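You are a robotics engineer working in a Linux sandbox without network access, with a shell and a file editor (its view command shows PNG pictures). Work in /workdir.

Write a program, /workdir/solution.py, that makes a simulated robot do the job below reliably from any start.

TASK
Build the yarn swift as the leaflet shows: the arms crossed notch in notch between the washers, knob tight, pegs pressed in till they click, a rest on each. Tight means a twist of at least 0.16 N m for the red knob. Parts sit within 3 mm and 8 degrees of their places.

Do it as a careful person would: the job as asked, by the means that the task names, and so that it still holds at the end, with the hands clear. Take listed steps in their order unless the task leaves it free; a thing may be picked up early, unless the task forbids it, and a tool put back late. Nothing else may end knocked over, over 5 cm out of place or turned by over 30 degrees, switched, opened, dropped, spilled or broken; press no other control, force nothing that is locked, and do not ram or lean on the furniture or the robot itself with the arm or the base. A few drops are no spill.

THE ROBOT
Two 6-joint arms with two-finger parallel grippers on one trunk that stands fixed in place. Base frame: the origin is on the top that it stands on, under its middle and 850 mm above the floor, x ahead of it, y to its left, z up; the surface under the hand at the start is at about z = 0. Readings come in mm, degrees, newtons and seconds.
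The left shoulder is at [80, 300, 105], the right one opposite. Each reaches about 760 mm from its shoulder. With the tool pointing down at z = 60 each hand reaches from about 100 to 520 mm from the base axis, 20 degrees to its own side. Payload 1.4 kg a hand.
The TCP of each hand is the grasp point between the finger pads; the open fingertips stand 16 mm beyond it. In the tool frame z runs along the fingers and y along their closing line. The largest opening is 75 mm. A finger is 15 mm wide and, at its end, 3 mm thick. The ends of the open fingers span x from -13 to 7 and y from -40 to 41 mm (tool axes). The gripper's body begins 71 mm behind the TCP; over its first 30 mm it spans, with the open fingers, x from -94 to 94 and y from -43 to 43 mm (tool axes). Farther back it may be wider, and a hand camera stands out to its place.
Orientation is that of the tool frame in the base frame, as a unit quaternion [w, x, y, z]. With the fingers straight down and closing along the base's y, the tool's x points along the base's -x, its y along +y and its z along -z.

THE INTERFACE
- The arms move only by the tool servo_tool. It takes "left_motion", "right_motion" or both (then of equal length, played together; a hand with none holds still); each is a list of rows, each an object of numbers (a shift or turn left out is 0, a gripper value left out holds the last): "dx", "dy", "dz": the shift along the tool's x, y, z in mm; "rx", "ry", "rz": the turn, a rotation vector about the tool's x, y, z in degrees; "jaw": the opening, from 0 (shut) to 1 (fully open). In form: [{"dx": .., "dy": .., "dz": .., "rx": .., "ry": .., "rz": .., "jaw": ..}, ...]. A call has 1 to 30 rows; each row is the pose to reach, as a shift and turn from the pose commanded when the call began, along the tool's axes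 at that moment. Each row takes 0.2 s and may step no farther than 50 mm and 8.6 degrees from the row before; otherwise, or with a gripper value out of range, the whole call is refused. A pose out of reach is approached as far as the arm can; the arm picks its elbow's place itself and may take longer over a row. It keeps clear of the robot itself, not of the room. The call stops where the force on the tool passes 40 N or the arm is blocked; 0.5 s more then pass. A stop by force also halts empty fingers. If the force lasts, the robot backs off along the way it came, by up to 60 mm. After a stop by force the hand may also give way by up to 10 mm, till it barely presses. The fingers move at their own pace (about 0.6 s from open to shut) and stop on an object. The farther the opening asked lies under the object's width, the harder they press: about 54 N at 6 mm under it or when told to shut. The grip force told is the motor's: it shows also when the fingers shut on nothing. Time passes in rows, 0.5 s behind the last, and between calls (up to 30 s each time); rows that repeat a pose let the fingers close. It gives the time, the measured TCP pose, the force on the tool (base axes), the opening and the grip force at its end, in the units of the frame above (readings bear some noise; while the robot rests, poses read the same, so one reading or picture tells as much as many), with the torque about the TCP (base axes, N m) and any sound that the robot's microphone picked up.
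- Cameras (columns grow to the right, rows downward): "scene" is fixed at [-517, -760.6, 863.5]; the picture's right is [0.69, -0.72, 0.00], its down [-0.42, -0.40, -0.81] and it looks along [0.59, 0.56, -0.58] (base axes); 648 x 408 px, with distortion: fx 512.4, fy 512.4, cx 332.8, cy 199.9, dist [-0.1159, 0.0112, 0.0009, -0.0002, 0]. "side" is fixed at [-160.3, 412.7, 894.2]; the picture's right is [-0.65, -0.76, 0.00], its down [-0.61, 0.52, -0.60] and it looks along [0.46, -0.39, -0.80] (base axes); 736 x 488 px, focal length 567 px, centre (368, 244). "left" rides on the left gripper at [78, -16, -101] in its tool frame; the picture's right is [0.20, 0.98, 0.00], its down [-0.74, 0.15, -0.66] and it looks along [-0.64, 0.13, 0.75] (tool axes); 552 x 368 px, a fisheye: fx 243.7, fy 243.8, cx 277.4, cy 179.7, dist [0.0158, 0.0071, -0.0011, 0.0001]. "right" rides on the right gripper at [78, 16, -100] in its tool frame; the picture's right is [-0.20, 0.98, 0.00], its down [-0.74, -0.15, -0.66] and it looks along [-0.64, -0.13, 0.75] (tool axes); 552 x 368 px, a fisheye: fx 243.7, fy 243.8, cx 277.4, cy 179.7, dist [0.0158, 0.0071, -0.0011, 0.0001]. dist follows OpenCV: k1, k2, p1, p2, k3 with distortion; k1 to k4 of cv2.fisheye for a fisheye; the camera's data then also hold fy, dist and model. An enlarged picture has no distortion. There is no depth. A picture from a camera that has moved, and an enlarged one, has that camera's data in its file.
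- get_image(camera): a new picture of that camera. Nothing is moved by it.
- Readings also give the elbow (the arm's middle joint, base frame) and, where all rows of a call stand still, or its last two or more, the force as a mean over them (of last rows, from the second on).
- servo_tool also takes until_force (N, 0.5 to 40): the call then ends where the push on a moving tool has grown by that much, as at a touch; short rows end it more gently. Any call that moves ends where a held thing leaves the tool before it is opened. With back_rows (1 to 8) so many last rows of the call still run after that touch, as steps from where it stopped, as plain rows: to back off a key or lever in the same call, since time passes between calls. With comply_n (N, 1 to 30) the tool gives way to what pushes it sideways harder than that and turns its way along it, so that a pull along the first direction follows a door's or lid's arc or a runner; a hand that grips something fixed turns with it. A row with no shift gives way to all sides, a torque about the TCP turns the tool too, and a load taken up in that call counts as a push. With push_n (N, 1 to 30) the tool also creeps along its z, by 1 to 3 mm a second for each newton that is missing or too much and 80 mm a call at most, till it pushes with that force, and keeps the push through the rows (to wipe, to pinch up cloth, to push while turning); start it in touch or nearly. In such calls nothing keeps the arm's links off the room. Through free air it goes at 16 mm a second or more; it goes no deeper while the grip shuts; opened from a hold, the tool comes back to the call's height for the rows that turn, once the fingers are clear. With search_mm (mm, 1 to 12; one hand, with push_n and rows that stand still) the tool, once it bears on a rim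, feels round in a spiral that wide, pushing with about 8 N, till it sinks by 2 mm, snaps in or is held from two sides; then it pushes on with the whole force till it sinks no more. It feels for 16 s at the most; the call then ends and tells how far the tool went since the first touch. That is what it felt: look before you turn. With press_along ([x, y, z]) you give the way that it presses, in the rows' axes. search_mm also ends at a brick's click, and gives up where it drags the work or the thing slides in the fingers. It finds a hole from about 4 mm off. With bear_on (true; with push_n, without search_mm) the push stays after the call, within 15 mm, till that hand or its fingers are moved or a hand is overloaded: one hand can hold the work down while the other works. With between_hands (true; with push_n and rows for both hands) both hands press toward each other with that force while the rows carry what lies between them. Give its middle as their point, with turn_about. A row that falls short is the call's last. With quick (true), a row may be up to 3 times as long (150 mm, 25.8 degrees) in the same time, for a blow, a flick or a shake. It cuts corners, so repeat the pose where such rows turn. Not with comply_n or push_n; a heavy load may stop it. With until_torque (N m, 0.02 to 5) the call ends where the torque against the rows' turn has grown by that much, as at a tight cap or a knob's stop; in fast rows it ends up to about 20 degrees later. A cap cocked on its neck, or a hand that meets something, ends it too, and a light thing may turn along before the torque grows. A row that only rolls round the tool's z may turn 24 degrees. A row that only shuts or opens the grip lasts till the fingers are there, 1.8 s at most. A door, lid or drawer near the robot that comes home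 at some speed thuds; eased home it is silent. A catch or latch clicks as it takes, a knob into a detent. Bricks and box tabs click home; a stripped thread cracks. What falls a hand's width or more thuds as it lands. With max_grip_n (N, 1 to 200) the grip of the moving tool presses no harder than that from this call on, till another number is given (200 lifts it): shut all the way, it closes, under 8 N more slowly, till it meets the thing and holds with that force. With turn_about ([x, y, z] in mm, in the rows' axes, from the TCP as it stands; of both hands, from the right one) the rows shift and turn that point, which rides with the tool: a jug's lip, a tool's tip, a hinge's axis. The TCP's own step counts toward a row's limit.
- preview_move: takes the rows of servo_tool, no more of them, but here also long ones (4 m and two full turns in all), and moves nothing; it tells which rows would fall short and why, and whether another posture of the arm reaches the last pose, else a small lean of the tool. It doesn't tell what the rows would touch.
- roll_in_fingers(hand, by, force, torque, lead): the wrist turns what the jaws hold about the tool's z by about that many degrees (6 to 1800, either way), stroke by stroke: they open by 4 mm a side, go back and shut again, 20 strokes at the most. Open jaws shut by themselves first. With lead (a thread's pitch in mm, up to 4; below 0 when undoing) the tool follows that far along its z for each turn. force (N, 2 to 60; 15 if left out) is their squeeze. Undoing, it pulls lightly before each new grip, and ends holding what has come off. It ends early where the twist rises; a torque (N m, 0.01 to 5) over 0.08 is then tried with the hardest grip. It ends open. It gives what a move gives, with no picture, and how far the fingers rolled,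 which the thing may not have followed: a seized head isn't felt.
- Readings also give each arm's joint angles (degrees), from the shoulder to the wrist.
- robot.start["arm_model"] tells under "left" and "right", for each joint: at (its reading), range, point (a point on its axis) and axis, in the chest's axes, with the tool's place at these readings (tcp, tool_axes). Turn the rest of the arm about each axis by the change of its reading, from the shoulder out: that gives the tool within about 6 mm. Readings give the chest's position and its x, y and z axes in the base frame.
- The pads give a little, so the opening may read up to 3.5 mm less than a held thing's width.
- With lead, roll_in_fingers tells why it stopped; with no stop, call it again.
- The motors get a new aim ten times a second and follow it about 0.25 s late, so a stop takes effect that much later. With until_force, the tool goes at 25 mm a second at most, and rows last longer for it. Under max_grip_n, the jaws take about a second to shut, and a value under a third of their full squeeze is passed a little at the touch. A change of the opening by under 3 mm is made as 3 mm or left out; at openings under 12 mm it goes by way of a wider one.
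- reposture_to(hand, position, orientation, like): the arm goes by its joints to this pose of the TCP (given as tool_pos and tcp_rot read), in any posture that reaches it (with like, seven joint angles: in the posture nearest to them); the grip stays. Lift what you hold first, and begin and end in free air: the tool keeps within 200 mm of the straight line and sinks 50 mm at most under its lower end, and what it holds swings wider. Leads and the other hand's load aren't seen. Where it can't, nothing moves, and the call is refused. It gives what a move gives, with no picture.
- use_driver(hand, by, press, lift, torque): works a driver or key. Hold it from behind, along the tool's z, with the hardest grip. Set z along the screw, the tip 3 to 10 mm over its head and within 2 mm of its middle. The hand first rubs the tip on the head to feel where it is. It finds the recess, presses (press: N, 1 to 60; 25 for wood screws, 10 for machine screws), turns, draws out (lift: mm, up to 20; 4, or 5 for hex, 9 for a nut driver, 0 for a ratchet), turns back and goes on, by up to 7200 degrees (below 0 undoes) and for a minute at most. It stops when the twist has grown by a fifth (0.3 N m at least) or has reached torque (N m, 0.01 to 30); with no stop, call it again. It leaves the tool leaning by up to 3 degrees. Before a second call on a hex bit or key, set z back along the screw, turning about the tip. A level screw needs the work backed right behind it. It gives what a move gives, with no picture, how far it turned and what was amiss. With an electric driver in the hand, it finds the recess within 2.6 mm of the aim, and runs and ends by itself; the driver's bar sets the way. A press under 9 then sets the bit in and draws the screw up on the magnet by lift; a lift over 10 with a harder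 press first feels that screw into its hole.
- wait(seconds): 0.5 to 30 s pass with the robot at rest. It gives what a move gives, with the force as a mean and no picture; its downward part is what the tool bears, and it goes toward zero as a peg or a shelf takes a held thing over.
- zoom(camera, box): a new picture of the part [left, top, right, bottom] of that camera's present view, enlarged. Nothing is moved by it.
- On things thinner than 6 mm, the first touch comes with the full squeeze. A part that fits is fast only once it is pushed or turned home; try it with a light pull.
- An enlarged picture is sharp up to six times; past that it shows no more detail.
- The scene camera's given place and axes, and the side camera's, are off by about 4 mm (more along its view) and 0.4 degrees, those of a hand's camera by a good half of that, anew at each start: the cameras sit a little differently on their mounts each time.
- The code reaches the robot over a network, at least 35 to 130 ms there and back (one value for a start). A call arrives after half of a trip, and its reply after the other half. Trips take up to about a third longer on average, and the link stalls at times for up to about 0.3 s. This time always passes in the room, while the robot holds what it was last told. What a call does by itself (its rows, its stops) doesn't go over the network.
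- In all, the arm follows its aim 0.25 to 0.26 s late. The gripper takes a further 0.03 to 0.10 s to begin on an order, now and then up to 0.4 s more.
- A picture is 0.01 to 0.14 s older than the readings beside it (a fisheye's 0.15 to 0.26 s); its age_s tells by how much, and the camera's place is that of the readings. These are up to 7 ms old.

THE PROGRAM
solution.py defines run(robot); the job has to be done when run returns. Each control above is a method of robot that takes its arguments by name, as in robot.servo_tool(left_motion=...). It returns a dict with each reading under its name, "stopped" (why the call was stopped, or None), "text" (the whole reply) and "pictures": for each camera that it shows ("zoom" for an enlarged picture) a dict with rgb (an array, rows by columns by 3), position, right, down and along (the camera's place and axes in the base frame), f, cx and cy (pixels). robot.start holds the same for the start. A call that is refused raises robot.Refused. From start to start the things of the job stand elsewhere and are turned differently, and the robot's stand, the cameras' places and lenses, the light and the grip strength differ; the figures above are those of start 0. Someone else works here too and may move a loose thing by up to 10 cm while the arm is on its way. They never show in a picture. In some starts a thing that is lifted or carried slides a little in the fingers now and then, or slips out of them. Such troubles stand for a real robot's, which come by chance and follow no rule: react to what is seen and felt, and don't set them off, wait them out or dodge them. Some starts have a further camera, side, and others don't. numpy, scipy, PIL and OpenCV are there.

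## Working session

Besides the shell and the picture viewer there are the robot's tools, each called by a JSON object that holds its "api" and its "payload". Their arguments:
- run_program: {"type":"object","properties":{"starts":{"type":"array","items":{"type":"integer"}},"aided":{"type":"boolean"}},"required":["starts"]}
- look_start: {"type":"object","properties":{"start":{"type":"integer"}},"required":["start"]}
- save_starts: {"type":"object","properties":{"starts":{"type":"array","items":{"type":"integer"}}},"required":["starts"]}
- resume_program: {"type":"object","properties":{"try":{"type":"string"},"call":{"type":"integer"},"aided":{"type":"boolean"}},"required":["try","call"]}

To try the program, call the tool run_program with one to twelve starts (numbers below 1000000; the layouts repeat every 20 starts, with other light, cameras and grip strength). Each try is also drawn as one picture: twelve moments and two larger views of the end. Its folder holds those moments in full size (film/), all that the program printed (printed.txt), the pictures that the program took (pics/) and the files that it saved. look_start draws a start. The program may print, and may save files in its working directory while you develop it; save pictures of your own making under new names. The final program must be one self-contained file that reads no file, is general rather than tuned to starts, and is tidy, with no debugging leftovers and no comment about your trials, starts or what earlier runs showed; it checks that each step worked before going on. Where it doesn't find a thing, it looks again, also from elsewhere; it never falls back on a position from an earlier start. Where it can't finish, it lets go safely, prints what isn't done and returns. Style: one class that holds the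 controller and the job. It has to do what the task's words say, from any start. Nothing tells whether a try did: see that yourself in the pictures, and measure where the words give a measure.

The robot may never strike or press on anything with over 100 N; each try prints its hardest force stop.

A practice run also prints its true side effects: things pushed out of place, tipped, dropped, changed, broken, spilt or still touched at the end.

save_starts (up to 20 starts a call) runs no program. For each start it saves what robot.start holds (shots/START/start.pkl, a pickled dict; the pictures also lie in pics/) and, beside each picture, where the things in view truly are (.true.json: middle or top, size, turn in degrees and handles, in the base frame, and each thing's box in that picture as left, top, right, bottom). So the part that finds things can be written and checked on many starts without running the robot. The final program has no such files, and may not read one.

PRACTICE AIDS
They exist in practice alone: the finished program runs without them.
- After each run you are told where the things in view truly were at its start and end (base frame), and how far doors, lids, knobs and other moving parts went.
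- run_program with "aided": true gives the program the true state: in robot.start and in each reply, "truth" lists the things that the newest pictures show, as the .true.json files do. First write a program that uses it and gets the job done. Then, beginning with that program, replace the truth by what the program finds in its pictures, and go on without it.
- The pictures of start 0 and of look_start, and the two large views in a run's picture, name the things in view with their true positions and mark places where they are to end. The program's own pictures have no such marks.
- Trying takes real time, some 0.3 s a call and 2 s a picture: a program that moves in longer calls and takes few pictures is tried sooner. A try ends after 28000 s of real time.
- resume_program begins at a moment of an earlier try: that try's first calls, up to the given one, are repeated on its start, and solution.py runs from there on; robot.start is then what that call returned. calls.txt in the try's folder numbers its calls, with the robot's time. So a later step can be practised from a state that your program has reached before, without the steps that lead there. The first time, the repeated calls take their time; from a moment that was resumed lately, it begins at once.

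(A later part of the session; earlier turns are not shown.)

```bash
cd /workdir && sed -n 330,640p src/job.py
```

```text
    def rise_to(self, hand, pose):
        self.slide(hand, (0, 0, (pose - self.meant(hand))[2, 3]), pace=5)

    def wiggle(self, hand, pose, bearing):
        """Spirals and rocks the held part over a pose, aiming this far below where the tool is held up."""
        middle = nudged(pose, (0, 0, (self.tool(hand) - pose)[2, 3] - bearing))
        centre, angles = carried(middle @ hand.held.pose, (0, 0, 9)), np.arange(0, 1261, 30)
        radii, phase = np.interp(angles, (0, 750, 1110, 1260), (.8, 4.5, 4.5, 0)), 240 * bearing
        rounds = [nudged(middle, radius * direction(phase + angle), min(radius, 3) * direction(-1.5 * angle), centre)
                  for angle, radius in zip(angles, radii)]
        self.follow(hand, rounds)

    def square_up(self, hand, above):
        """Turns the pale arm on the spindle till it lies square to the dark one."""
        for _ in range(4):
            self.track(self.picture(hand), 4, [hand.held, *self.family(self.base)])
            twist = turn_of(above(0) @ inv(self.tool(hand)))[2]
            if abs(twist) < .5:
                return
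            self.swing(hand, self.base.pose[:3, 3], np.clip(twist, -8, 8), pace=.6)

    def insert(self, hand, part, place, above):
        """Lowers the held part from over its entry on to its seat; backs out if it does not go in."""
        self.heard = ''
        if part.name == 'peg':
            return self.press_peg(hand, place, above)
        if part.name == 'rest':
            down = self.lower(hand, above(place.entry - 22)) and self.lower(hand, above(7), step=12)
        else:
            down = self.work_down(hand, above(max(place.entry - 10, -1.5)))
            if down and part.name == 'pale arm':
                self.square_up(hand, above)
            down = down and (part.name == 'knob' or self.work_down(hand, above(-.5))) and self.looks_down(hand, place)
        if not down:
            self.rise_to(hand, above(place.entry + 12))
        return down

    def looks_down(self, hand, place):
        """Whether a close look shows the held part on its seat; it may have given way in the fingers instead."""
        self.look_at_place(hand, place)
        off = carried(inv(place.parent.pose) @ self.tool(hand), hand.held.pose[:3, 3]) - place.at
        return self.matches(hand.held) and norm(off[:2]) < 6 and off[2] < 4

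    def look_at_place(self, hand, place):
        view = self.picture(hand, carried(place.parent.pose, np.add(place.at, ring(40, 15))))
        self.track(view, 4, [hand.held, *self.family(self.base)])
        return view

    def press_peg(self, hand, place, above):
        """Brings the tenon in along the line of sight, where depth errors do not count, and presses till it clicks."""
        start, aim = self.meant(hand), above(place.entry)
        waiting = nudged(aim, self.sidestep(hand, place, aim, 6) + (0, 0, 6))

        def at(up, side):
            return nudged(start, (aim - waiting)[:3, 3] + self.sidestep(hand, place, aim, side) + (0, 0, up))

        self.follow(hand, [at(up, side) for up, side in (
            (4, 4), (2, 2), (1, 1), (0, 0), (-1, -1), (-2, -2), (-3, -3), (-4, -4), (-5, -5), (-7, -5), (-9, -4),
            (-11, -3), (-13, -2), (-14, -1))])
        self.follow(hand, [at(-15, -1)] * 2, push=7)
        if 'snap' not in self.heard and not self.tenon_is_in(hand, place):
            self.follow(hand, [at(-10, -1), at(0, -1), at(10, -1)])
            return False
        for push in (10, 13, 16, 19, 21, 23, 23):
            if 'snap' not in self.heard:
                self.follow(hand, [nudged(at(-17, -1), shift) for shift in [*ring(2.5 * (push > 15), 0), (0, 0, 0)]],
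                            push=push)
        self.follow(hand, [at(-14, -1), at(-11, -1)])
        if 'snap' not in self.heard:
            self.let_go(hand, place)
            raise RuntimeError('a peg stands in its hole, but does not click')
        return True

    def tenon_is_in(self, hand, place):
        """Judges by how deep the peg seems, how far the tool is held up and whether the tenon still shows."""
        arm, peg, view = place.parent, hand.held, self.look_at_place(hand, place)
        tip, eye = (carried(inv(arm.pose) @ self.tool(hand), pose[:3, 3]) - place.at for pose in (peg.pose, hand.mount))
        sight = tip - eye
        on_axis = tip - sight * (tip[:2] @ sight[:2]) / (sight[:2] @ sight[:2])
        on_top = tip + sight * (place.entry - tip[2]) / sight[2]
        peg.miss = peg.miss + .5 * arm.pose[:3, :2] @ np.clip(on_top[:2], -2.5, 2.5)
        edges = self.outline(view, peg)
        miss, clear = self.nearest_edges(view, *self.traced(view, inv(hand.mount) @ peg.pose, edges[edges[:, 2] < 10]), 4)
        showing, lag = np.mean(clear * (np.abs(miss) < 2)), (self.tool(hand) - self.meant(hand))[2, 3]
        return 2 * place.entry - tip[2] - on_axis[2] - lag - 10 * showing > 1

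    def mount(self, name):
        """Makes one try at mounting a part of this kind; tells whether it is on."""
        self.seek(name, lambda name: not self.loose(name))
        if not self.loose(name):
            raise RuntimeError(f'no loose {name} is to be seen')
        if name in ('pale arm', 'peg', 'rest'):
            self.bring_round(self.left if name == 'pale arm' else self.right, name)
        _, hand, part, lean = self.plan(name)
        if hand is None:
            raise RuntimeError(f'the {name} is out of reach')
        self.park(self.other(hand))
        if self.fetch(hand, part, lean) and self.put(hand):
            return self.confirm(hand, part)
        if hand.held:
            self.put_back(hand)
        return False

    def confirm(self, hand, part):
        """Looks whether a part sits where it was put. One that is not seen there is sought elsewhere."""
        self.spot(hand, self.base)
        if not self.matches(part):
            self.track(self.picture(hand, carried(part.pose, part.shape.skin)), 4, self.family(self.base))
        if self.matches(part):
            return True
        self.parts.remove(part)
        self.seek(part.name, self.missing)
        if not self.missing(part.name):
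            return False
        self.parts.append(part)
        self.find_base()
        if part.seen > 60 and part.match < .35:
            self.parts.remove(part)
        return part in self.parts

    def seek(self, name, wanted):
        for hand in (self.right, self.left) if name in ('peg', 'rest') else (self.left, self.right):
            if wanted(name):
                self.park(self.other(hand))
                self.search(hand, [name], wanted)

    def put_back(self, hand):
        """Sets the held part down where it was taken from."""
        part = hand.held
        pose = self.true_tool(hand, part.taken_at)[0] @ part.seat @ inv(part.pose)
        rise = KINDS[part.name].rise + 15
        self.travel(hand, nudged(pose, (0, 0, rise)))
        self.settle(hand, nudged(pose, (0, 0, 18)))
        (self.work_down if part.name == 'peg' else self.lower)(hand, pose)
        hand.held, part.hand, part.seat, part.pose, part.play = None, None, None, part.origin, self.RESTING
        self.set_jaws(hand, KINDS[part.name].width + 14)
        self.slide(hand, (0, 0, rise), pace=8)

    def other(self, hand):
        return self.right if hand is self.left else self.left

    def bring_round(self, hand, name):
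        """Turns the cross until a free place for such a part lies well for this hand."""
        for _ in range(5):
            best = np.inf, 0
            for angle in sorted(range(-180, 181, 15), key=abs):
                effort = 2.5 * bool(angle) + abs(angle) / 120
                if effort < best[0]:
                    self.spin_cross(angle)
                    for rank, lean in enumerate(KINDS[name].leans[:2]):
                        cost = self.best_place(hand, name, inv(self.grip(name, 0, lean)))[0]
                        best = min(best, (cost + effort + 2 * rank, angle))
                    self.spin_cross(-angle)
            if not best[1] or not any(self.turn_cross(np.clip(best[1], -most, most)) for most in (90, 60, 30)):
                return

    @staticmethod
    def on_arm(arm, grip, up=0):
        """The tool's pose above a grip on a mounted arm; it does not tilt with the arm's dip."""
        at = carried(arm.pose, grip[:3, 3]) + (0, 0, up)
        return frame(at, (0, 0, heading(arm.pose[:, 0]))) @ frame(turn=turn_of(grip))

    def turning_stance(self, angle):
        """The best way to lead the cross round by this angle, as (cost, hand, peg or bare arm, arm, grip)."""
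        pegs, axis, options, best = self.mounted('peg'), self.base.pose[:3, 3], [], (14, None, None, None, None)
        for hand, arm, x, lean in product((self.right, self.left), self.mounted('dark arm', 'pale arm'),
                                          (-112, 112), (15, 28)):
            part = next((peg for peg in pegs if peg.parent is arm and peg.seat[0, 3] * x > 0), arm)
            for yaw, askew in product((0, 180), (0,) if part is arm else (0, -40, 40)):
                grip = pointing((x, 0, 10 if part is arm else 85), yaw + askew, lean) @ frame((6 * (part is not arm), 0, 0))
                poses = [nudged(self.on_arm(arm, grip), turn=(0, 0, share * angle), about=axis) for share in (0, .5, 1)]
                cost = max(self.lean_cost(hand, pose) + self.stretch_cost(hand, pose[:3, 3], 330) for pose in poses)
                options.append((cost + lean / 15 + abs(askew) / 30, hand, part, arm, grip, poses))
        for cost, hand, part, arm, grip, poses in sorted(options, key=lambda option: option[0]):
            needed = (nudged(pose, (0, 0, up)) for pose in poses for up in (0, 45))
            if cost < best[0] and all(self.within_reach(hand, pose) for pose in needed):
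                skin = gripper_shape(KINDS[part.name].width + 24).skin
                cost = self.best_stance(hand, [(cost, poses[0])], 45, skin, [part])[0]
                best = min(best, (cost, hand, part, arm, grip), key=lambda option: option[0])
        return best

    def turn_cross(self, angle):
        """Takes a peg, or a bare end of an arm, loosely between the fingers and leads it round."""
        _, hand, part, arm, grip = self.turning_stance(angle)
        if hand is None:
            return False
        width = KINDS[part.name].width
        self.park(self.other(hand))
        self.travel(hand, self.on_arm(arm, grip, 45), width + 24)
        if self.spot(hand, self.base) and self.off_by(hand, self.on_arm(arm, grip, 45)) < 30:
            self.settle(hand, self.on_arm(arm, grip, 38), 2)
            if self.off_by(hand, self.on_arm(arm, grip, 38)) > 5:
                return False
            if self.slide(hand, (0, 0, -38), pace=5) < 8:
                self.set_jaws(hand, width + (5 if part is arm else 3))
                start = self.tool(hand)
                self.swing(hand, self.base.pose[:3, 3], angle, pace=4)
                self.spin_cross(turn_of(self.tool(hand) @ inv(start))[2])
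                self.set_jaws(hand, width + 24)
            self.slide(hand, (0, 0, 45), pace=9)
            if not self.spot(hand, self.base):
                self.find_base()
        return True

    def screwing_stance(self, knob):
        """The hand, its pose on the knob, and how far it can turn each way from there."""
        options = []
        for hand, lean in product((self.right, self.left), (0, 10, 20, 30)):
            at = knob.pose[:3, 3]
            pose = frame(at) @ self.grip('knob', heading(at - hand.foot), lean)
            if self.within_reach(hand, nudged(pose, (0, 0, 26))):
                back, forth = (sum(10 for _ in takewhile(
                    lambda angle: self.within_reach(hand, nudged(pose, turn=(0, 0, way * angle), about=at)),
                    range(10, 101, 10))) for way in (1, -1))
                options.append((back + forth - 2 * lean, hand, lean, back, forth))
        if not options:
            raise RuntimeError('the knob is out of reach')
        return max(options, key=lambda option: option[0])[1:]

    def tighten(self):
        """Screws the knob down stroke by stroke, then pulls it tight with the full grip."""
        knob = self.mounted('knob')[0]
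        hand, lean, back, forth = self.screwing_stance(knob)
        self.park(self.other(hand))

        def over(up, lean=lean):
            at = carried(self.base.pose, knob.seat[:3, 3])
            return frame(at + (0, 0, up)) @ self.grip('knob', heading(at - hand.foot), lean)

        self.travel(hand, over(45, max(lean, 15)), 50)
        self.spot(hand, self.base)
        self.travel(hand, over(26))
        self.line_up(hand, lambda: over(24), [self.base, *self.mounted()],
                     lambda: carried(self.base.pose, [*ring(45, 70), *ring(15, 118)]), 1.2)
        self.slide(hand, (0, 0, (over(0) - self.tool(hand))[2, 3]))
        axis, firm = self.base.pose[:3, 3], False
        self.swing(hand, axis, back, pace=16, quick=True)
        for _ in range(int(3400 / (back + forth)) + 4):
            start = self.tool(hand)
            self.set_jaws(hand, 0, 200 if firm else 25)
            drop = min((back + forth) / 360 * 1.25, knob.seat[2, 3] - 86)
            if firm and self.pull_tight(hand, axis, min(back + forth, 75)):
                self.set_jaws(hand, 46)
                break
            firm = not firm and not self.swing(hand, axis, -(back + forth), pace=14, drop=drop, quick=True,
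                                               until_torque=.13)
            turned = -heading((self.tool(hand) @ inv(start))[:, 0])
            turned = (turned + 20) % 360 - 20
            knob.seat = nudged(knob.seat, (0, 0, -min(turned / 360 * 1.25, knob.seat[2, 3] - 86)))
            self.set_jaws(hand, 46)
            pose = nudged(over(0), turn=(0, 0, back), about=axis)
            self.follow(hand, [nudged(pose, turn=(0, 0, -angle), about=axis)
                               for angle in np.linspace(turned, 0, int(turned / 18) + 2)], quick=True)
        else:
            raise RuntimeError('the knob did not come tight')
        self.tight = True
        self.slide(hand, (0, 0, 26), pace=7)
        self.travel(hand, over(50, max(lean, 15)))
        self.spot(hand, self.base)
        return True

    def pull_tight(self, hand, axis, most):
        """Turns the knob in small steps, bearing on it so that the base stays put, till the twist is enough."""
        twists, tight = [0], False
        while not tight and 2 * len(twists) <= most:
            self.swing(hand, axis, -2, pace=4, push=8)
            twists.append(self.read(hand, 'ft_torque')[2])
            tight = min(twists[-2:]) >= self.TIGHT or twists[-1] >= 1.4 * self.TIGHT
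        self.drive(hand, [hand.goal])
        return tight

    TIGHT = .33  # N m as read: the 0.16 asked for, the wrist's own friction and a margin
    STEPS = ['washer', 'dark arm', 'pale arm', 'washer', 'knob', 'tighten'] + ['peg'] * 4 + ['rest'] * 4

    def remaining(self):
        steps = list(self.STEPS)
        for name in [part.name for part in self.mounted()] + ['tighten'] * self.tight:
            steps.remove(name)
        return steps

    def do(self, step):
        return self.tighten() if step == 'tighten' else self.mount(step)

    def assemble(self):
        if self.missing('base'):
            raise RuntimeError('the base is not to be seen')
        failures = 0
        while self.remaining():
            failures = 0 if self.do(self.remaining()[0]) else failures + 1
            if failures == 4:
                raise RuntimeError(f'the step "{self.remaining()[0]}" keeps failing')

    def build(self):
        try:
            self.survey()
            self.assemble()
        except (RuntimeError, self.robot.Refused) as trouble:
            print(f'Stopped: {trouble}. Not done: {", ".join(self.remaining())}.')
        for hand in (self.left, self.right):
            with suppress(self.robot.Refused):
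                if hand.held:
                    self.put_back(hand)
                self.park(hand)


def run(robot):
    SwiftBuilder(robot).build()
```

```bash
cd /workdir && cat src/find.py
```

```text
    # Finding and following the parts

    RESTING = (10, 10, .5, .5, .5, 10)
    HELD = (1.2, .6, 2, .7, 2, .7)

    def new_part(self, name, pose):
        return Bag(number=next(self.numbers), name=name, shape=KINDS[name].shape, pose=pose, attitude=pose,
                   play=self.RESTING, hand=None, parent=None, seat=None, match=0, seen=0)

    def loose(self, name=None):
        return [part for part in self.parts
                if part.parent is None and part.hand is None and name in (None, part.name)]

    def mounted(self, *names):
        return [part for part in self.parts if part.parent is not None and (not names or part.name in names)]

    def place(self, part, pose):
        """Gives a part a new pose; what is mounted on it goes along."""
        move = pose @ inv(part.pose)
        for kin in self.family(part):
            kin.pose = move @ kin.pose

    def spin_cross(self, angle):
        self.place(self.base, nudged(self.base.pose, turn=(0, 0, angle)))

    def reseat(self):
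        """Forgets how the mounted parts seemed to dip and lean."""
        for part in self.family(self.base)[1:]:
            part.pose = part.parent.pose @ part.seat

    def level(self, part):
        yaw = heading((part.pose @ inv(part.attitude))[:, 0])
        self.place(part, nudged(part.attitude, (part.pose - part.attitude)[:3, 3] * [1, 1, 0], (0, 0, yaw)))

    def sweep(self, view, part, signs, shifts=((0,), (0,), (0,)), turns=((0,), (0,), (0,)), about=None):
        """Gives a part that move, out of a grid, which lays the outlines of these signs best on the picture."""
        outlines = [(sign.pose, self.outline(view, sign, self.in_sight(view))) for sign in signs]
        edges = np.vstack([np.c_[carried(pose, e[:, :3]), e[:, 3:] @ pose[:3, :3].T] for pose, e in outlines])
        if len(edges) < 20:
            return
        parent = self.parent_in_camera(view, part)
        moves = np.array([nudged(np.eye(4), move[:3], move[3:], part.pose[:3, 3] if about is None else about)
                          for move in product(*shifts, *turns)])
        blur = max(1.3, .8 * view.focal[0] / np.median(norm(carried(parent, edges[:, :3]), axis=1)))
        travel = norm(carried(moves, edges[::10, :3]) - edges[::10, :3], axis=-1).mean(1)
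        best = np.argmax(self.edge_scores(view, parent @ moves, edges, blur) - .003 * travel)
        self.place(part, moves[best] @ part.pose)

    def in_sight(self, view):
        return [part for part in self.parts if (part.hand is None or part.hand is view.hand) and self.in_picture(
            view, carried(self.parent_in_camera(view, part) @ part.pose, part.shape.skin[::5])).any()]

    def nearby(self, view, distance):
        return [part for part in self.in_sight(view) if norm(
            carried(self.parent_in_camera(view, part) @ part.pose, part.shape.skin), axis=1).min() < distance]

    def belief(self, hand):
        return hand.bias, hand.doubt, [part.pose for part in self.parts]

    def believe(self, hand, belief):
        hand.bias, hand.doubt, poses = belief
        for part, pose in zip(self.parts, poses):
            part.pose = pose

    def track(self, view, reach, only):
        """Finds these parts again within reach of where they were; each one's match tells if it is there."""
        hand, grid = view.hand, np.linspace(-reach, reach, 2 * round(reach / 1.2) + 1)
        before = {part.number: part.pose for part in self.parts}
        visible = self.in_sight(view)
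        parts = [part for part in self.parts if part in only and any(kin in visible for kin in self.family(part))]
        for part in self.parts:
            part.match = part.seen = 0
        for part in parts:
            if part.hand is hand:
                slips = np.arange(-12, 13, 1.2) if reach > 20 else np.arange(-5, 6)
                self.sweep(view, part, [part], (slips, (-1, 0, 1), slips), ((0,), 1.5 * slips, (0,)), about=np.zeros(3))
            elif part.parent is None:
                self.level(part)
                signs = [kin for kin in self.family(part) if kin is part or reach < 5 or kin.name in ('washer', 'knob')]
                if part not in visible:
                    signs = self.family(part)
                yaws = np.arange(-3, 4, 1.5) if 'arm' in part.name else (0,)
                self.sweep(view, part, signs, (grid, grid, (0,)), ((0,), (0,), yaws))
        self.track_cross(view, [part for part in parts if part.parent], min(reach, 12))
        belief = self.belief(hand)
        self.fit(view, parts, self.in_sight(view))
        found = [part for part in parts if self.matches(part)]
        if len(found) < len(parts):
            self.believe(hand, belief)
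            self.fit(view, found, self.in_sight(view))
        for part in self.parts:
            if not self.is_there(self.lineage(part)[-1]):
                part.pose = before[part.number]

    def track_cross(self, view, parts, reach):
        """Finds how the mounted arms have swung and dipped, and how the pegs lean."""
        arms, dips = [part for part in parts if 'arm' in part.name], np.arange(-4.5, 4.6, .5)
        if arms:
            self.sweep(view, self.base, arms, turns=((0,), (0,), np.arange(-reach - 2, reach + 2.1, .5)))
            self.sweep(view, self.mounted('dark arm')[0], arms, turns=(dips, dips, (-1, -.5, 0, .5, 1)))
        for peg in parts:
            if peg.name == 'peg':
                self.sweep(view, peg, [peg], turns=(dips, dips, (0,)))

    @staticmethod
    def matches(part):
        return part.seen > 20 and part.match > .5

    def is_there(self, part):
        """Whether the last look showed the part where it is thought to be; the base may show by what is on it."""
        seen = sum(kin.seen for kin in self.family(part))
        return self.matches(part) or seen > 100 and sum(kin.seen * kin.match for kin in self.family(part)) > .68 * seen

    def likeness(self, view, name):
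        """For each pixel, how much it looks like this kind of part; for an arm, like one of its holes."""
        image, marks = view.image, 1
        if 'arm' in name:
            image = cv2.morphologyEx(image, cv2.MORPH_CLOSE, cv2.getStructuringElement(cv2.MORPH_ELLIPSE, (19, 19)))
            marks = np.clip((1 - view.image.sum(-1) / (image.sum(-1) + 1) - .15) / .25, 0, 1)
        if name == 'washer':
            marks = np.clip(cv2.morphologyEx(np.log(image[..., 2] + 8), cv2.MORPH_TOPHAT, np.ones((55, 55))) / .3, 0, 1)
        red, green, blue = np.moveaxis(np.log(image + 8), -1, 0)
        colour = np.stack([red - green, blue - green, (red + green + blue) / 3], -1)
        alike = np.exp(-(((colour - KINDS[name].colour) / KINDS[name].spread) ** 2).sum(-1) / 4) * marks
        return cv2.dilate(alike.astype(np.float32), np.ones((7, 7) if 'arm' in name else (1, 1)))

    def brightness(self, view, arm):
        """How bright an arm's top looks; not a number if it is hardly in sight."""
        top = list(product(range(-126, 127, 3), (-11, -4, 4, 11), (18,)))
        points = carried(self.parent_in_camera(view) @ arm.pose, top)
        points = points[self.in_picture(view, points) & ~self.hidden(view, points, [view.fingers, *self.in_sight(view)])]
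        return np.median(self.colours(view.image, self.project(view, points)[None])[..., 1]) if len(points) > 24 else np.nan

    def cross_evidence(self, view):
        """How far the last fit speaks for the cross standing as it is thought to, or against it."""
        cross = self.family(self.mounted('dark arm')[0])
        shades = [self.brightness(view, part) for part in cross if 'arm' in part.name]
        swapped = len(shades) == 2 and shades[1] < 1.25 * shades[0]
        return sum(part.seen * (part.match - .55) for part in cross) - 400 * swapped

    def find_cross(self, view):
        """Tries the cross at every angle, and keeps the one that fits the picture best."""
        self.reseat()
        start, tries = self.belief(view.hand), [(-np.inf, self.belief(view.hand))]
        for angle in range(-160, 181, 20):
            self.spin_cross(angle)
            self.track(view, 10, self.family(self.base))
            if self.is_there(self.base):
                tries.append((self.cross_evidence(view) - 30 * bool(angle) - abs(angle) / 10, self.belief(view.hand)))
            self.believe(view.hand, start)
        self.believe(view.hand, max(tries, key=lambda each: each[0])[1])

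    def attitudes(self, name):
        """The ways in which a part may rest, over the origin."""
        if 'arm' in name:
            return [frame((0, 0, self.BOARD), (0, 0, yaw)) for yaw in range(0, 180, 2)]
        return [frame((0, 0, {'base': 0, 'peg': self.RACK}.get(name, self.BOARD)))]

    def candidates(self, view, name, most):
        """The likeliest poses for parts of this kind that are not known yet."""
        alike, room, sort = self.likeness(view, name), self.parent_in_camera(view), KINDS[name]

        def seen_at(points):
            points = carried(room, points.reshape(-1, 3)).reshape(points.shape)
            return self.colours(alike, self.project(view, points)) * self.in_picture(view, points, 0)

        table = np.dstack([*np.mgrid[90:540:3, -600:600:3], np.zeros((150, 400))])
        table = table[:, np.abs(table[0, :, 1] - inv(room)[1, 3]) < self.SIGHT]
        ranked = []
        for attitude in self.attitudes(name):
            points = carried(attitude, np.vstack([sort.body, sort.around]))
            spots = table[seen_at(table + points[0]) > .3]
            if len(spots):
                values = seen_at(spots[:30000, None] + points)
                around = values[:, len(sort.body):].sum(1) / max(1, len(sort.around))
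                scores = values[:, :len(sort.body)].mean(1) - around
                ranked += [(score, spot, attitude) for score, spot in zip(scores, spots) if score > .35]
        found, taken = [], []
        for _, spot, attitude in sorted(ranked, key=lambda entry: -entry[0]):
            if len(found) < most and all(norm(spot - other) > 20 for other in taken):
                taken.append(spot)
                part = self.new_part(name, frame(spot) @ attitude)
                body = carried(room @ part.pose, sort.body)
                if self.hidden(view, body, self.in_sight(view) + found).mean() < .5:
                    found.append(part)
        return found

    def discover(self, view, names):
        """Adds to the known parts those of these kinds that the picture shows."""
        new = {name: self.candidates(view, name, self.missing(name) + 2) for name in names if self.missing(name)}
        self.parts += [part for parts in new.values() for part in parts]
        self.track(view, 7, self.nearby(view, self.SIGHT))
        for name, parts in new.items():
            for part in sorted(parts, key=lambda part: part.match * np.sqrt(part.seen)):
                if self.missing(name) < 0 or not self.is_there(part):
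                    self.parts.remove(part)

    def missing(self, name):
        return self.COUNT.get(name, 1) - sum(part.name == name for part in self.parts)
```

```bash
cd /workdir
sed -n 1,60p src/see.py; grep -n "BOARD\|RACK\|SIGHT" src/*.py; ls runs/031_start54 | head; grep -n -i "slip\|leaves\|left the" runs/031_start54/log.txt | head -20
```

```text
class SwiftBuilder:
    JOINTS = [0, 1, 3, 4, 5, 6]
    COUNT = {'washer': 2, 'peg': 4, 'rest': 4}
    BOARD, RACK = 8, 17
    SIGHT = 400

    def __init__(self, robot):
        self.robot = robot
        self.now, self.heard = robot.start, ''
        self.left, self.right = self.new_hand('left'), self.new_hand('right')
        self.parts, self.numbers, self.tight = [], count(), False

    def new_hand(self, side):
        model, chest = self.now['arm_model'][side], np.array(self.now['chest position'])
        zero, limits, points, axes = (np.array(model[key], float)[self.JOINTS]
                                      for key in ('at', 'range', 'point', 'axis'))
        tool = frame(model['tcp'] + chest, Rotation.from_matrix(np.array(model['tool_axes']).T).as_rotvec(degrees=True))
        hand = Bag(side=side, zero=zero, limits=limits, points=points + chest, axes=axes / norm(axes, axis=1)[:, None],
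                   tool=tool, bias=np.zeros(9), trim=np.zeros(6), seen_at=zero, looks=0, held=None, shunned=[])
        causes = block_diag(np.diag([.5, .7, .8, 2.5, 2, 2.5]), 2 * np.eye(3))
        causes[6:, :6] = -self.forward(hand, zero)[1][:3] @ causes[:6, :6]
        hand.doubt = causes @ causes.T
        hand.foot = hand.points[0] * [1, 1, 0]
        self.take_stock(hand)
        hand.mount = hand.told_mount = inv(hand.aim) @ self.camera_pose(self.now['pictures'][side])
        hand.first_view = self.view_of(hand, self.now['pictures'][side])
        return hand

    # Kinematics

    def read(self, hand, name):
        return np.array(self.now[f'{hand.side}_{name}'], float)

    def read_pose(self, hand):
        turn = Rotation.from_quat(np.roll(self.read(hand, 'tcp_rot'), -1)).as_rotvec(degrees=True)
        return frame(self.read(hand, 'tool_pos'), turn)

    @staticmethod
    def forward(hand, joints):
        """The tool's pose at these joint angles, and its shift and turn per degree of each joint."""
        link, points, axes = np.eye(4), [], []
        for point, axis, angle in zip(hand.points, hand.axes, joints - hand.zero):
            points.append(carried(link, point))
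            axes.append(link[:3, :3] @ axis)
            link = link @ frame(point, axis * angle) @ frame(-point)
        tool = link @ hand.tool
        return tool, np.hstack([np.radians(np.cross(axes, tool[:3, 3] - points)), axes]).T

    def true_tool(self, hand, joints):
        """Like forward, but with the bias: six joint offsets and a shift of the whole arm."""
        tool, rates = self.forward(hand, joints + hand.bias[:6])
        return frame(hand.bias[6:]) @ tool, np.hstack([rates, np.eye(6, 3)])

    def solve(self, hand, pose, joints=None):
        """The joint angles that come nearest to a pose."""
        joints = hand.zero if joints is None else joints
        weight = np.array([1, 1, 1, 3.5, 3.5, 3.5]) ** 2
        for _ in range(40):
            tool, rates = self.forward(hand, joints)
            miss = np.r_[pose[:3, 3] - tool[:3, 3], turn_of(pose @ inv(tool))]
src/find.py:156:            return [frame((0, 0, self.BOARD), (0, 0, yaw)) for yaw in range(0, 180, 2)]
src/find.py:157:        return [frame((0, 0, {'base': 0, 'peg': self.RACK}.get(name, self.BOARD)))]
src/find.py:168:        table = table[:, np.abs(table[0, :, 1] - inv(room)[1, 3]) < self.SIGHT]
src/find.py:192:        self.track(view, 7, self.nearby(view, self.SIGHT))
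src/move.py:159:            gaps = np.minimum(obstacles.query(points, distance_upper_bound=35)[0], points[..., 2] - self.BOARD).min(1)
src/see.py:4:    BOARD, RACK = 8, 17
src/see.py:5:    SIGHT = 400
calls.txt
film
film.png
log.pkl
log.txt
pics
printed.txt
solution.py
```

```bash
cd /workdir && sed -n 60,243p src/see.py
```

```text
            miss = np.r_[pose[:3, 3] - tool[:3, 3], turn_of(pose @ inv(tool))]
            if np.abs(miss).max() < .002:
                break
            step = np.linalg.solve(rates.T * weight @ rates + .01 * np.eye(6), rates.T * weight @ miss)
            joints = joints + step * min(1, 25 / np.abs(step).max())
        return joints

    # Pictures

    @staticmethod
    def camera_pose(picture):
        axes = np.array([picture['right'], picture['down'], picture['along']], float).T
        return frame(picture['position'], Rotation.from_matrix(axes).as_rotvec(degrees=True))

    def view_of(self, hand, picture):
        camera, hand.looks = self.camera_pose(picture), hand.looks + 1
        off = inv(self.forward(hand, self.joints(hand))[0] @ hand.told_mount) @ camera
        hand.told_mount = hand.told_mount @ frame(off[:3, 3] / hand.looks, turn_of(off) / hand.looks)
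        joints = self.solve(hand, camera @ inv(hand.told_mount))
        drift = .1 + .003 * min(norm(joints - hand.seen_at), 80)
        hand.doubt, hand.seen_at = hand.doubt + drift ** 2 * np.eye(9), joints
        return Bag(hand=hand, joints=joints, image=cv2.GaussianBlur(picture['rgb'].astype(np.float32), (0, 0), .7),
                   focal=np.array([picture['f'], picture.get('fy', picture['f'])]),
                   centre=np.array([picture['cx'], picture['cy']]),
                   fisheye=picture['dist'] if picture.get('model') == 'fisheye' else None,
                   fingers=Bag(shape=gripper_shape(float(self.read(hand, 'width'))), pose=np.eye(4), hand=hand,
                               parent=None, seat=None))

    def parent_in_camera(self, view, part=None):
        """Takes points of the frame that a part's pose is given in (room or tool) to the camera's frame."""
        if part is not None and part.hand is view.hand:
            return inv(view.hand.mount)
        return inv(self.true_tool(view.hand, view.joints)[0] @ view.hand.mount)

    @staticmethod
    def project(view, points):
        across, depth = points[..., :2], points[..., 2:]
        if view.fisheye is None:
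            return across / np.maximum(depth, 1) * view.focal + view.centre
        off = norm(across, axis=-1, keepdims=True) + 1e-9
        angle = np.arctan2(off, depth)
        return across / off * angle * np.polyval([*view.fisheye[::-1], 1], angle ** 2) * view.focal + view.centre

    @staticmethod
    def colours(image, pixels):
        pixels = pixels.astype(np.float32)
        return cv2.remap(image, pixels[..., 0], pixels[..., 1], cv2.INTER_LINEAR, borderMode=cv2.BORDER_REPLICATE)

    def contrast(self, image, pixels, step):
        """The relative change of colour from one side of these pixels to the other."""
        a, b = self.colours(image, pixels + step), self.colours(image, pixels - step)
        return norm(a - b, axis=-1) / (100 + (a + b).mean(axis=(-1, -2), keepdims=True)[..., 0] / 2)

    def in_picture(self, view, points, margin=4):
        pixels = self.project(view, points)
        return ((pixels > margin).all(-1) & (pixels < np.array(view.image.shape[1::-1]) - 1 - margin).all(-1)
                & (points[..., 2] > .48 * norm(points, axis=-1)))

    def hidden(self, view, points, parts):
        """Which points of the camera's frame lie behind one of these parts."""
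        covered = np.zeros(len(points), bool)
        for part in parts:
            back = inv(self.parent_in_camera(view, part) @ part.pose)
            eye, rays = back[:3, 3], points @ back[:3, :3].T + 1e-9
            walls = (np.array([part.shape.low + .2, part.shape.high - .2])[:, None] - eye) / rays
            enter, leave = walls.min(0).max(1).clip(0), walls.max(0).min(1).clip(None, 1)
            hit = np.flatnonzero((enter < leave) & ~covered)
            depths = np.linspace(enter[hit], leave[hit], 40)
            covered[hit] = part.shape.inside(eye + depths[..., None] * rays[hit]).any(0)
        return covered

    def outline(self, view, part, others=()):
        """The edge samples of a part that should be in sight, in its own frame."""
        placed = self.parent_in_camera(view, part) @ part.pose
        eye, edges = inv(placed)[:3, 3], [part.shape.edges]
        for (r0, z0), (r1, z1) in zip(part.shape.profile, part.shape.profile[1:]):
            if z1 - z0 > 2:
                graze = (r0 + (r1 - r0) * (eye[2] - z0) / (z1 - z0)) / np.hypot(*eye[:2])
                for side in (-1, 1) if abs(graze) < 1 else ():
                    angle = np.arctan2(eye[1], eye[0]) + side * np.arccos(graze)
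                    ends = [(r * np.cos(angle), r * np.sin(angle), z) for r, z in ((r0, z0), (r1, z1))]
                    edges.append(segment(*ends))
        edges = np.vstack(edges)
        edges = edges[self.in_picture(view, carried(placed, edges[:, :3]))]
        if part is view.fingers:
            return edges
        blockers = [view.fingers, part] + [other for other in others if other is not part]
        return edges[~self.hidden(view, carried(placed, edges[:, :3]), blockers)]

    def traced(self, view, placed, edges):
        """Edge samples as pixels, with their normals in the picture."""
        pixels = self.project(view, carried(placed, edges[:, :3]))
        along = self.project(view, carried(placed, edges[:, :3] + .2 * edges[:, 3:])) - pixels
        return pixels, along[..., ::-1] * [1, -1] / (norm(along, axis=-1, keepdims=True) + 1e-9)

    def edge_scores(self, view, placements, edges, blur):
        """How well the edge samples lie on edges of the picture under each placement."""
        edges = edges[::len(edges) // 150 + 1]
        pixels, normals = self.traced(view, placements, edges)
        image = cv2.GaussianBlur(view.image, (0, 0), blur / 2)
        return np.tanh(self.contrast(image, pixels, normals * blur) / .2).mean(-1)

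    def nearest_edges(self, view, pixels, normals, span):
        """How far along its normal each sample finds an edge, and how clear that edge is."""
        offsets = np.arange(-span - 1, span + 1.01, .5)
        change = self.contrast(view.image, pixels[:, None] + normals[:, None] * offsets[:, None], normals[:, None])
        before, peak, after = change[:, :-2], change[:, 1:-1], change[:, 2:]
        clear = np.where((peak > before) & (peak >= after), np.tanh(np.maximum(peak - .02, 0) / .08), 0)
        best = np.arange(len(pixels)), (clear * np.exp(-(offsets[1:-1] / span) ** 2)).argmax(1)
        bend = np.minimum(before[best] - 2 * peak[best] + after[best], -1e-9)
        return offsets[1:-1][best[1]] + np.clip(.25 * (before[best] - after[best]) / bend, -.5, .5), clear[best]

    def lineage(self, part):
        return [part] + (self.lineage(part.parent) if part.parent else [])

    def family(self, part):
        """A part and all that is mounted on it, parents first."""
        return [part] + [kin for child in self.parts if child.parent is part for kin in self.family(child)]

    def fit(self, view, watched, others=(), spans=(3, 2, 1.5, 1, .7, .7)):
        """Fits the joints' bias and the parts' poses to the picture; each part's play bounds its move.

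        Sets part.seen, the size of its outline, and part.match, the share of it that was found. A loose
        arm's long edges do not make up for those across it.
        """
        roots = {id(root): root for root in (self.lineage(part)[-1] for part in watched)}
        parts = [part for root in roots.values() for part in self.family(root)]
        hand, bias = view.hand, view.hand.bias
        prior = block_diag(inv(hand.doubt), *[np.diag(np.array(part.play, float) ** -2) for part in parts])
        change, columns = np.zeros(len(prior)), {id(part): slice(6 * i + 9, 6 * i + 15) for i, part in enumerate(parts)}
        seats = [part.pose if part.seat is None else part.seat for part in parts]
        for part, seat in zip(parts, seats):
            seat = part.parent.pose @ seat if part.parent else seat
            change[columns[id(part)]] = *(part.pose - seat)[:3, 3], *turn_of(part.pose @ inv(seat))
        for number, span in enumerate(spans):
            if number % 3 == 0:
                outlines = [self.outline(view, part, {id(other): other for other in [*watched, *others]}.values())
                            for part in watched]
            tool, rates = self.true_tool(hand, view.joints)
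            rows, misses, weights, scales = [np.zeros((0, len(prior)))], [[]], [[]], [[]]
            for part, edges in zip(watched, outlines):
                part.seen, part.match = len(edges), 0
                if not len(edges):
                    continue
                parent, points = self.parent_in_camera(view, part), carried(part.pose, edges[:, :3])
                pixels, normals = self.traced(view, parent @ part.pose, edges)
                pull = np.stack([((self.project(view, carried(parent, points + .1 * axis)) - pixels) * normals).sum(1)
                                 for axis in np.eye(3)], 1) / .1
                per_mm = np.median(norm(pull, axis=1))
                miss, clear = self.nearest_edges(view, pixels, normals, max(1.5, span * per_mm))
                found, across = (clear > .2) & (np.abs(miss) < .7 + part.shape.slack * per_mm), np.abs(edges[:, 3]) < 1
                part.match = min(found.mean(), found[across].mean() if across.sum() > 40 and not part.parent else 1)
                row = np.zeros((len(edges), len(prior)))
                for kin in self.lineage(part):
                    row[:, columns[id(kin)]] = np.c_[pull, np.radians(np.cross(points - kin.pose[:3, 3], pull))]
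                if part.hand is not hand:
                    row[:, :9] = -np.c_[pull, np.radians(np.cross(points - tool[:3, 3], pull))] @ rates
                rows.append(row)
                misses.append(miss)
                weights.append(clear / (.6 + (.1 + part.shape.slack) * per_mm) ** 2)
                scales.append(np.full(len(edges), max(.4, max(span / 3, part.shape.slack) * per_mm)))
            rows, misses, weights, scales = (np.concatenate(x) for x in (rows, misses, weights, scales))
            step = np.zeros(len(prior))
            for _ in range(6):
                trust = weights / (1 + ((misses - rows @ step) / scales) ** 2)
                knowledge = prior + rows.T * trust @ rows
                step = np.linalg.solve(knowledge, rows.T * trust @ misses - prior @ change)
            change += step
            hand.bias = bias + change[:9]
            for part, seat, move in zip(parts, seats, change[9:].reshape(-1, 6)):
                part.pose = nudged(part.parent.pose @ seat if part.parent else seat, move[:3], move[3:])
        hand.doubt = inv(knowledge)[:9, :9]

    def calibrate(self, view):
        """Corrects the camera's place on the hand by where the open fingertips are seen."""
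        hand, fingers = view.hand, view.fingers
        across = np.arange(-4.8, 4.9, .8)
        placements = np.array([frame(shift) @ inv(hand.mount) for shift in product(across, across, range(-10, 11, 2))])
        fingers.pose = hand.mount @ placements[self.edge_scores(view, placements, fingers.shape.edges, 2.5).argmax()]
        fingers.play = (3, 3, 3, .01, .01, .01)
        self.fit(view, [fingers], spans=(1, 1, .6, .6))
        if fingers.match > .7:
            hand.mount = inv(fingers.pose) @ hand.mount
```

```bash
cd /workdir && cat dev/log.py | head -70; cat dev/sum.py | head -50; grep -n "fetch\|mount " runs/031_start54/log.txt | head -60 | cut -c1-160
```

```text
# ---- dev logging
import pickle, traceback, time, base64, zlib, copy
NAMES={'swift base':'base','nylon washer':'washer','dark swift arm':'dark arm','pale swift arm':'pale arm','red knob':'knob','swift peg':'peg','yarn rest':'rest'}
LOG=[]; VIEWS=[]; STOP=[None]; RESUME=[None]; SAVED={}
np.set_printoptions(precision=1,suppress=True,linewidth=200)
def say(*a): LOG.append(' '.join(str(x) for x in a))
class Spy:
    def __init__(s,r): s.r=r; s.start=r.start; s.Refused=r.Refused; s.n=0; s.truth=r.start.get('truth') or []
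    def __getattr__(s,k):
        def f(**kw):
            out=getattr(s.r,k)(**kw); s.n+=1
            if out.get('truth') and out.get('pictures'): s.truth=out['truth']
            if out.get('stopped') or out.get('heard') or 'out of reach' in out.get('text',''): say('      !',s.n,k,out.get('stopped'),out.get('heard'),[v for kk,v in out.items() if 'out of reach' in kk])
            return out
        return f
def state(b):
    ps=[{k:(v.side if k=='hand' and v else v.number if k=='parent' and v else v) for k,v in vars(p).items() if k!='shape'} for p in b.parts]
    hs={h.side:{k:(v.number if k=='held' and v else Bag(focal=v.focal,centre=v.centre,fisheye=v.fisheye) if k=='first_view' else v) for k,v in vars(h).items()} for h in(b.left,b.right)}
    return copy.deepcopy(dict(parts=ps,hands=hs,now={k:v for k,v in b.now.items() if k not in('pictures','truth','text')},extra={k:v for k,v in vars(b).items() if k not in('robot','now','left','right','parts','numbers','survey')}))
def restore(st,robot):
    st=copy.deepcopy(st); b=SwiftBuilder.__new__(SwiftBuilder); b.robot=robot; b.now=st['now']; b.numbers=count(1000); vars(b).update(st['extra'])
    b.parts=[Bag(**p,shape=KINDS[p['name']].shape) for p in st['parts']]; N={p.number:p for p in b.parts}
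    for s,h in st['hands'].items():
        h=Bag(**{'looks':0,'shunned':[],**h}); h.held=N.get(h.held); h.first_view.image=np.zeros((368,552,3),np.float32); setattr(b,s,h)
    for p in b.parts: p.hand=getattr(b,p.hand) if p.hand else None; p.parent=N.get(p.parent)
    return b
def wrap(name,after=None,before=None):
    f=getattr(SwiftBuilder,name)
    def g(self,*a,**k):
        if before: before(self,*a,**k)
        r=f(self,*a,**k)
        if after: after(self,r,*a,**k)
        return r
    setattr(SwiftBuilder,name,g)
def truths(b,name): return [(o,frame(o['centre'])) for o in b.robot.truth if NAMES.get(o['name'])==name]
def room(b,p): return p.pose if p.hand is None else b.tool(p.hand)@p.pose
def tru(b,p):
    c=carried(room(b,p),(p.shape.low+p.shape.high)/2); T=[o for o,_ in truths(b,p.name)]
    if not T: return None,c
    return min(T,key=lambda o:norm(o['centre']-c)),c
def after_track(b,r,view,reach,only=None):
    s=''
    for p in b.parts:
        if p.seen>20 or (only and p is only[0]):
            o,c=tru(b,p); s+=' %s%s%d/%d'%('*' if p.hand else '^' if p.parent else '',p.name[:3],p.match*100,p.seen)
            if o and (p.hand or p.name=='base' or (only and p is only[0])): s+='[%.1f,%.1f,%.1f]'%tuple(c-o['centre'])
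            if o and 'arm' in p.name and (p.hand or p.parent): s+='y%.1f(%.0f)'%(wrapped(heading(room(b,p)[:,0]),180),wrapped(o['yaw'],180))
    say('    track',b.robot.n,'Z' if view.fisheye is None else 'F',reach,s)
def after_picture(b,r,hand,points=None):
    VIEWS.append(dict(n=b.robot.n,side=hand.side,state=state(b),truth=b.robot.truth))
def fr(b,h): return 'F',b.read(h,'force'),'T',np.array2string(b.read(h,'ft_torque'),precision=2),'w',b.read(h,'width'),b.read(h,'grasp_force')
wrap('track',after_track); wrap('picture',after_picture)
wrap('settle',lambda b,r,h,pose,*a:say('    settle',b.robot.n,'off %.1f'%b.off_by(h,pose),'trim',h.trim))
wrap('slide',lambda b,r,h,shift,*a,**k:say('    slide',b.robot.n,np.array(shift,float),'short %.1f'%r,'lat',(b.tool(h)-b.meant(h))[:2,3],*fr(b,h)))
wrap('travel',lambda b,r,h,pose,*a:say('   travel',b.robot.n,h.side,pose[:3,3],'yaw %.0f lean %.0f'%(heading(-pose[:3,0]),180-slant(pose)),r,'err',(b.tool(h)-pose)[:3,3]))
wrap('set_jaws',lambda b,r,h,*a:say('    jaws',b.robot.n,a,*fr(b,h)))
wrap('follow',lambda b,r,h,poses,**k:k.get('push') and k['push']!=8 and say('    push',b.robot.n,k['push'],(b.tool(h)-b.meant(h))[:3,3],turn_of(b.tool(h)@inv(b.meant(h))),'z %.1f'%b.tool(h)[2,3],*fr(b,h),b.heard))
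wrap('swing',lambda b,r,h,about,angle,*a,**k:say('    swing',b.robot.n,angle,r,(b.tool(h)-b.meant(h))[:3,3],'yaw %.0f'%heading(-b.tool(h)[:3,0]),*fr(b,h)))
wrap('tenon_is_in',lambda b,r,h,p:say('    tenon','IN' if r else 'out','.'))
wrap('looks_down',lambda b,r,h,p:say('    looks_down',h.held.name[:3],r,carried(inv(p.parent.pose)@b.tool(h),h.held.pose[:3,3])-p.at,'%.2f'%h.held.match))
wrap('find_cross',lambda b,r,v:say('   find_cross',b.robot.n))
wrap('screwing_stance',lambda b,r,k:say('  screw',r[0].side,r[1:]))
wrap('calibrate',lambda b,r,v:say('  calibrate',v.hand.side,'%.2f'%v.fingers.match,(inv(v.hand.told_mount)@v.hand.mount)[:3,3]))
wrap('discover',lambda b,r,v,n:say('   discover missing',[(k,b.missing(k)) for k in n if b.missing(k)]))
wrap('plan',lambda b,r,n:say('  plan',n,'%.1f'%r[0],r[1] and r[1].side,r[2] and r[2].pose[:3,3],r[3]))
for _n in('confirm','put_back','restart','find_base','lower','wiggle','fetch','put','insert','line_up','spot','turn_cross'): wrap(_n,lambda b,r,*a,_n=_n,**k:say('  ',_n,b.robot.n,r,a[0] if _n=='turn_cross' else ''))
def before_do(b,step):
    k=len(SAVED); SAVED[k]=(b.robot.n,step,state(b)); say('STEP',k,step,'call',b.robot.n,'left',len(b.remaining()),'t',b.now['t'])
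    if STOP[0]==14-len(b.remaining()): raise KeyboardInterrupt
wrap('do',None,before_do)
import sys,re,pickle,glob,numpy as np
from types import SimpleNamespace
for d in sorted(glob.glob(f'/workdir/runs/{sys.argv[1]}_start*'),key=lambda d:int(d.split('start')[1])):
    try: L=open(d+'/log.txt').read().split('\n')
    except OSError: print(d,'no log'); continue
    upto=int(sys.argv[2]) if len(sys.argv)>2 else 99
    out=[]; tw=[]; step=-1; last=None
    for l in L:
        w=l.split()
        if not w: continue
        if w[0]=='STEP':
            step=int(w[1]); t=float(w[-1])
            if last: out.append('%.0fs'%(t-last))
            last=t
            if step>=upto: break
            out.append('|%d%s'%(step,w[2][:3]))
        elif w[0]=='!' and 'torque grew' not in l: out.append('!'+w[1]+':'+('snap' if 'snap' in l else ' '.join(w[3:])[:40]))
        elif w[0] in('fetch','put','insert','confirm','spot','line_up') and 'False' in l: out.append(w[0]+w[1]+'F')
        elif w[0] in('put_back','wiggle','find_base','find_cross'): out.append(w[0][:3])
        elif w[0]=='turn_cross' and 'True' in l: out.append('T'+w[3])
        elif w[0]=='swing' and w[2] in('-3','-1.5','-2'): tw.append(re.search(r'T \[.*?(\S+) *\]',l).group(1))
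        elif w[0]=='tenon': out.append(w[1]+w[2])
        elif w[0]=='push' and 'snap' in l: out.append('@'+w[2])
        elif w[0] in('RuntimeError:','Traceback','REMAINING'): out.append(l[:50])
    s=' '.join(out); s=re.sub(r'!\d+:snap ','',s)
    print(d.split('/')[-1][4:],s[:900],'tw',','.join(tw[-4:]))
45:   fetch 24 False 
58:   fetch 32 True 
246:   fetch 152 True 
289:   fetch 184 True 
330:   fetch 214 True 
402:   fetch 267 True 
443:   fetch 294 True 
602:   fetch 407 True 
724:   fetch 487 True 
809:      ! 588 servo_tool stopped in row 4 (right hand): the torque grew by the amount asked; the commanded pose is now the measured one None []
853:   fetch 608 True 
920:   fetch 668 True 
986:   fetch 715 True 
1036:   fetch 756 True 
1089:   fetch 802 True 
1144:   fetch 840 True 
1199:   fetch 880 True 
1265:   fetch 927 True 
```

```bash
cd /workdir && cat > /tmp/heights.py <<'EOF'
import pickle,glob,numpy as np,collections
for d in sorted(glob.glob('runs/0[23][0-9]_start*')+glob.glob('runs/040_*')):
    try: L=pickle.load(open(d+'/log.pkl','rb'))
    except Exception as e: continue
    V=L['views'] if isinstance(L,dict) and 'views' in L else L[0] if isinstance(L,tuple) else None
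    if V is None: print(d,type(L), list(L)[:5]); break
    low=collections.defaultdict(set)
    for v in V:
        for o in v.get('truth') or []:
            nom={'nylon washer':12.5,'red knob':19.5,'yarn rest':16,'dark swift arm':17,'pale swift arm':17,'swift peg':66}.get(o['name'])
            if nom and o['centre'][2]<nom-3: low[o['name']].add(tuple(np.round(o['centre']).astype(int)))
    if low: print(d,{k:list(v)[:3] for k,v in low.items()})
EOF
python3 /tmp/heights.py 2>&1 | tail -20; tail -22 dev/log.py
```

```text
runs/021_start0 <class 'dict'> ['L', 'start']
wrap('screwing_stance',lambda b,r,k:say('  screw',r[0].side,r[1:]))
wrap('calibrate',lambda b,r,v:say('  calibrate',v.hand.side,'%.2f'%v.fingers.match,(inv(v.hand.told_mount)@v.hand.mount)[:3,3]))
wrap('discover',lambda b,r,v,n:say('   discover missing',[(k,b.missing(k)) for k in n if b.missing(k)]))
wrap('plan',lambda b,r,n:say('  plan',n,'%.1f'%r[0],r[1] and r[1].side,r[2] and r[2].pose[:3,3],r[3]))
for _n in('confirm','put_back','restart','find_base','lower','wiggle','fetch','put','insert','line_up','spot','turn_cross'): wrap(_n,lambda b,r,*a,_n=_n,**k:say('  ',_n,b.robot.n,r,a[0] if _n=='turn_cross' else ''))
def before_do(b,step):
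    k=len(SAVED); SAVED[k]=(b.robot.n,step,state(b)); say('STEP',k,step,'call',b.robot.n,'left',len(b.remaining()),'t',b.now['t'])
    if STOP[0]==14-len(b.remaining()): raise KeyboardInterrupt
wrap('do',None,before_do)
def run(robot):
    spy=Spy(robot); t0=time.time()
    try:
        if RESUME[0]:
            k,n,st=min(pickle.loads(zlib.decompress(base64.b64decode(RESUME[0]))),key=lambda r:abs(r[2]['now']['t']-robot.start.get('t',r[2]['now']['t']))); b=restore(st,spy); spy.n=n
            SAVED.update({i:None for i in range(k)})
            b.survey=lambda:None; b.tight=getattr(b,'tight',k>5); b.build()
        else: b=SwiftBuilder(spy); b.build()
        say('REMAINING',b.remaining(),'t',b.now['t'])
    except KeyboardInterrupt: pass
    except BaseException: say(traceback.format_exc()); print(traceback.format_exc()[-600:])
    say('END',spy.n,'real %.0f'%(time.time()-t0)); print('calls',spy.n,'steps',len(SAVED),'real %.0f'%(time.time()-t0))
    open('log.txt','w').write('\n'.join(LOG)+'\n'); pickle.dump(dict(views=VIEWS,saved=SAVED),open('log.pkl','wb'))
```

```bash
cd /workdir && sed -i "s/    if V is None.*/    if V is None: continue/" /tmp/heights.py && python3 /tmp/heights.py 2>&1 | tail -20 | cut -c1-260
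```

```text
runs/024_start1 {'swift peg': [(np.int64(212), np.int64(-170), np.int64(7)), (np.int64(193), np.int64(-156), np.int64(41))]}
runs/026_start2 {'swift peg': [(np.int64(173), np.int64(-170), np.int64(7))]}
runs/027_start17 {'swift peg': [(np.int64(288), np.int64(-487), np.int64(7)), (np.int64(438), np.int64(-320), np.int64(7)), (np.int64(468), np.int64(-272), np.int64(7))], 'yarn rest': [(np.int64(518), np.int64(-189), np.int64(8)), (np.int64(202), np.int64(-493
runs/027_start3 {'swift peg': [(np.int64(138), np.int64(-126), np.int64(7))]}
runs/027_start4 {'swift peg': [(np.int64(353), np.int64(-314), np.int64(35))]}
runs/027_start6 {'swift peg': [(np.int64(99), np.int64(-404), np.int64(7))]}
runs/027_start7 {'swift peg': [(np.int64(311), np.int64(-359), np.int64(15)), (np.int64(528), np.int64(-207), np.int64(8)), (np.int64(309), np.int64(-355), np.int64(15))]}
runs/027_start9 {'swift peg': [(np.int64(277), np.int64(-286), np.int64(15)), (np.int64(255), np.int64(-387), np.int64(15)), (np.int64(436), np.int64(-231), np.int64(7))]}
runs/029_start20 {'swift peg': [(np.int64(470), np.int64(-275), np.int64(7))]}
runs/029_start23 {'swift peg': [(np.int64(395), np.int64(-305), np.int64(22))]}
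runs/029_start29 {'swift peg': [(np.int64(279), np.int64(-357), np.int64(31)), (np.int64(267), np.int64(-257), np.int64(15))]}
runs/029_start32 {'swift peg': [(np.int64(270), np.int64(-255), np.int64(15)), (np.int64(269), np.int64(-252), np.int64(15))]}
runs/031_start54 {'red knob': [(np.int64(350), np.int64(-100), np.int64(12))]}
```

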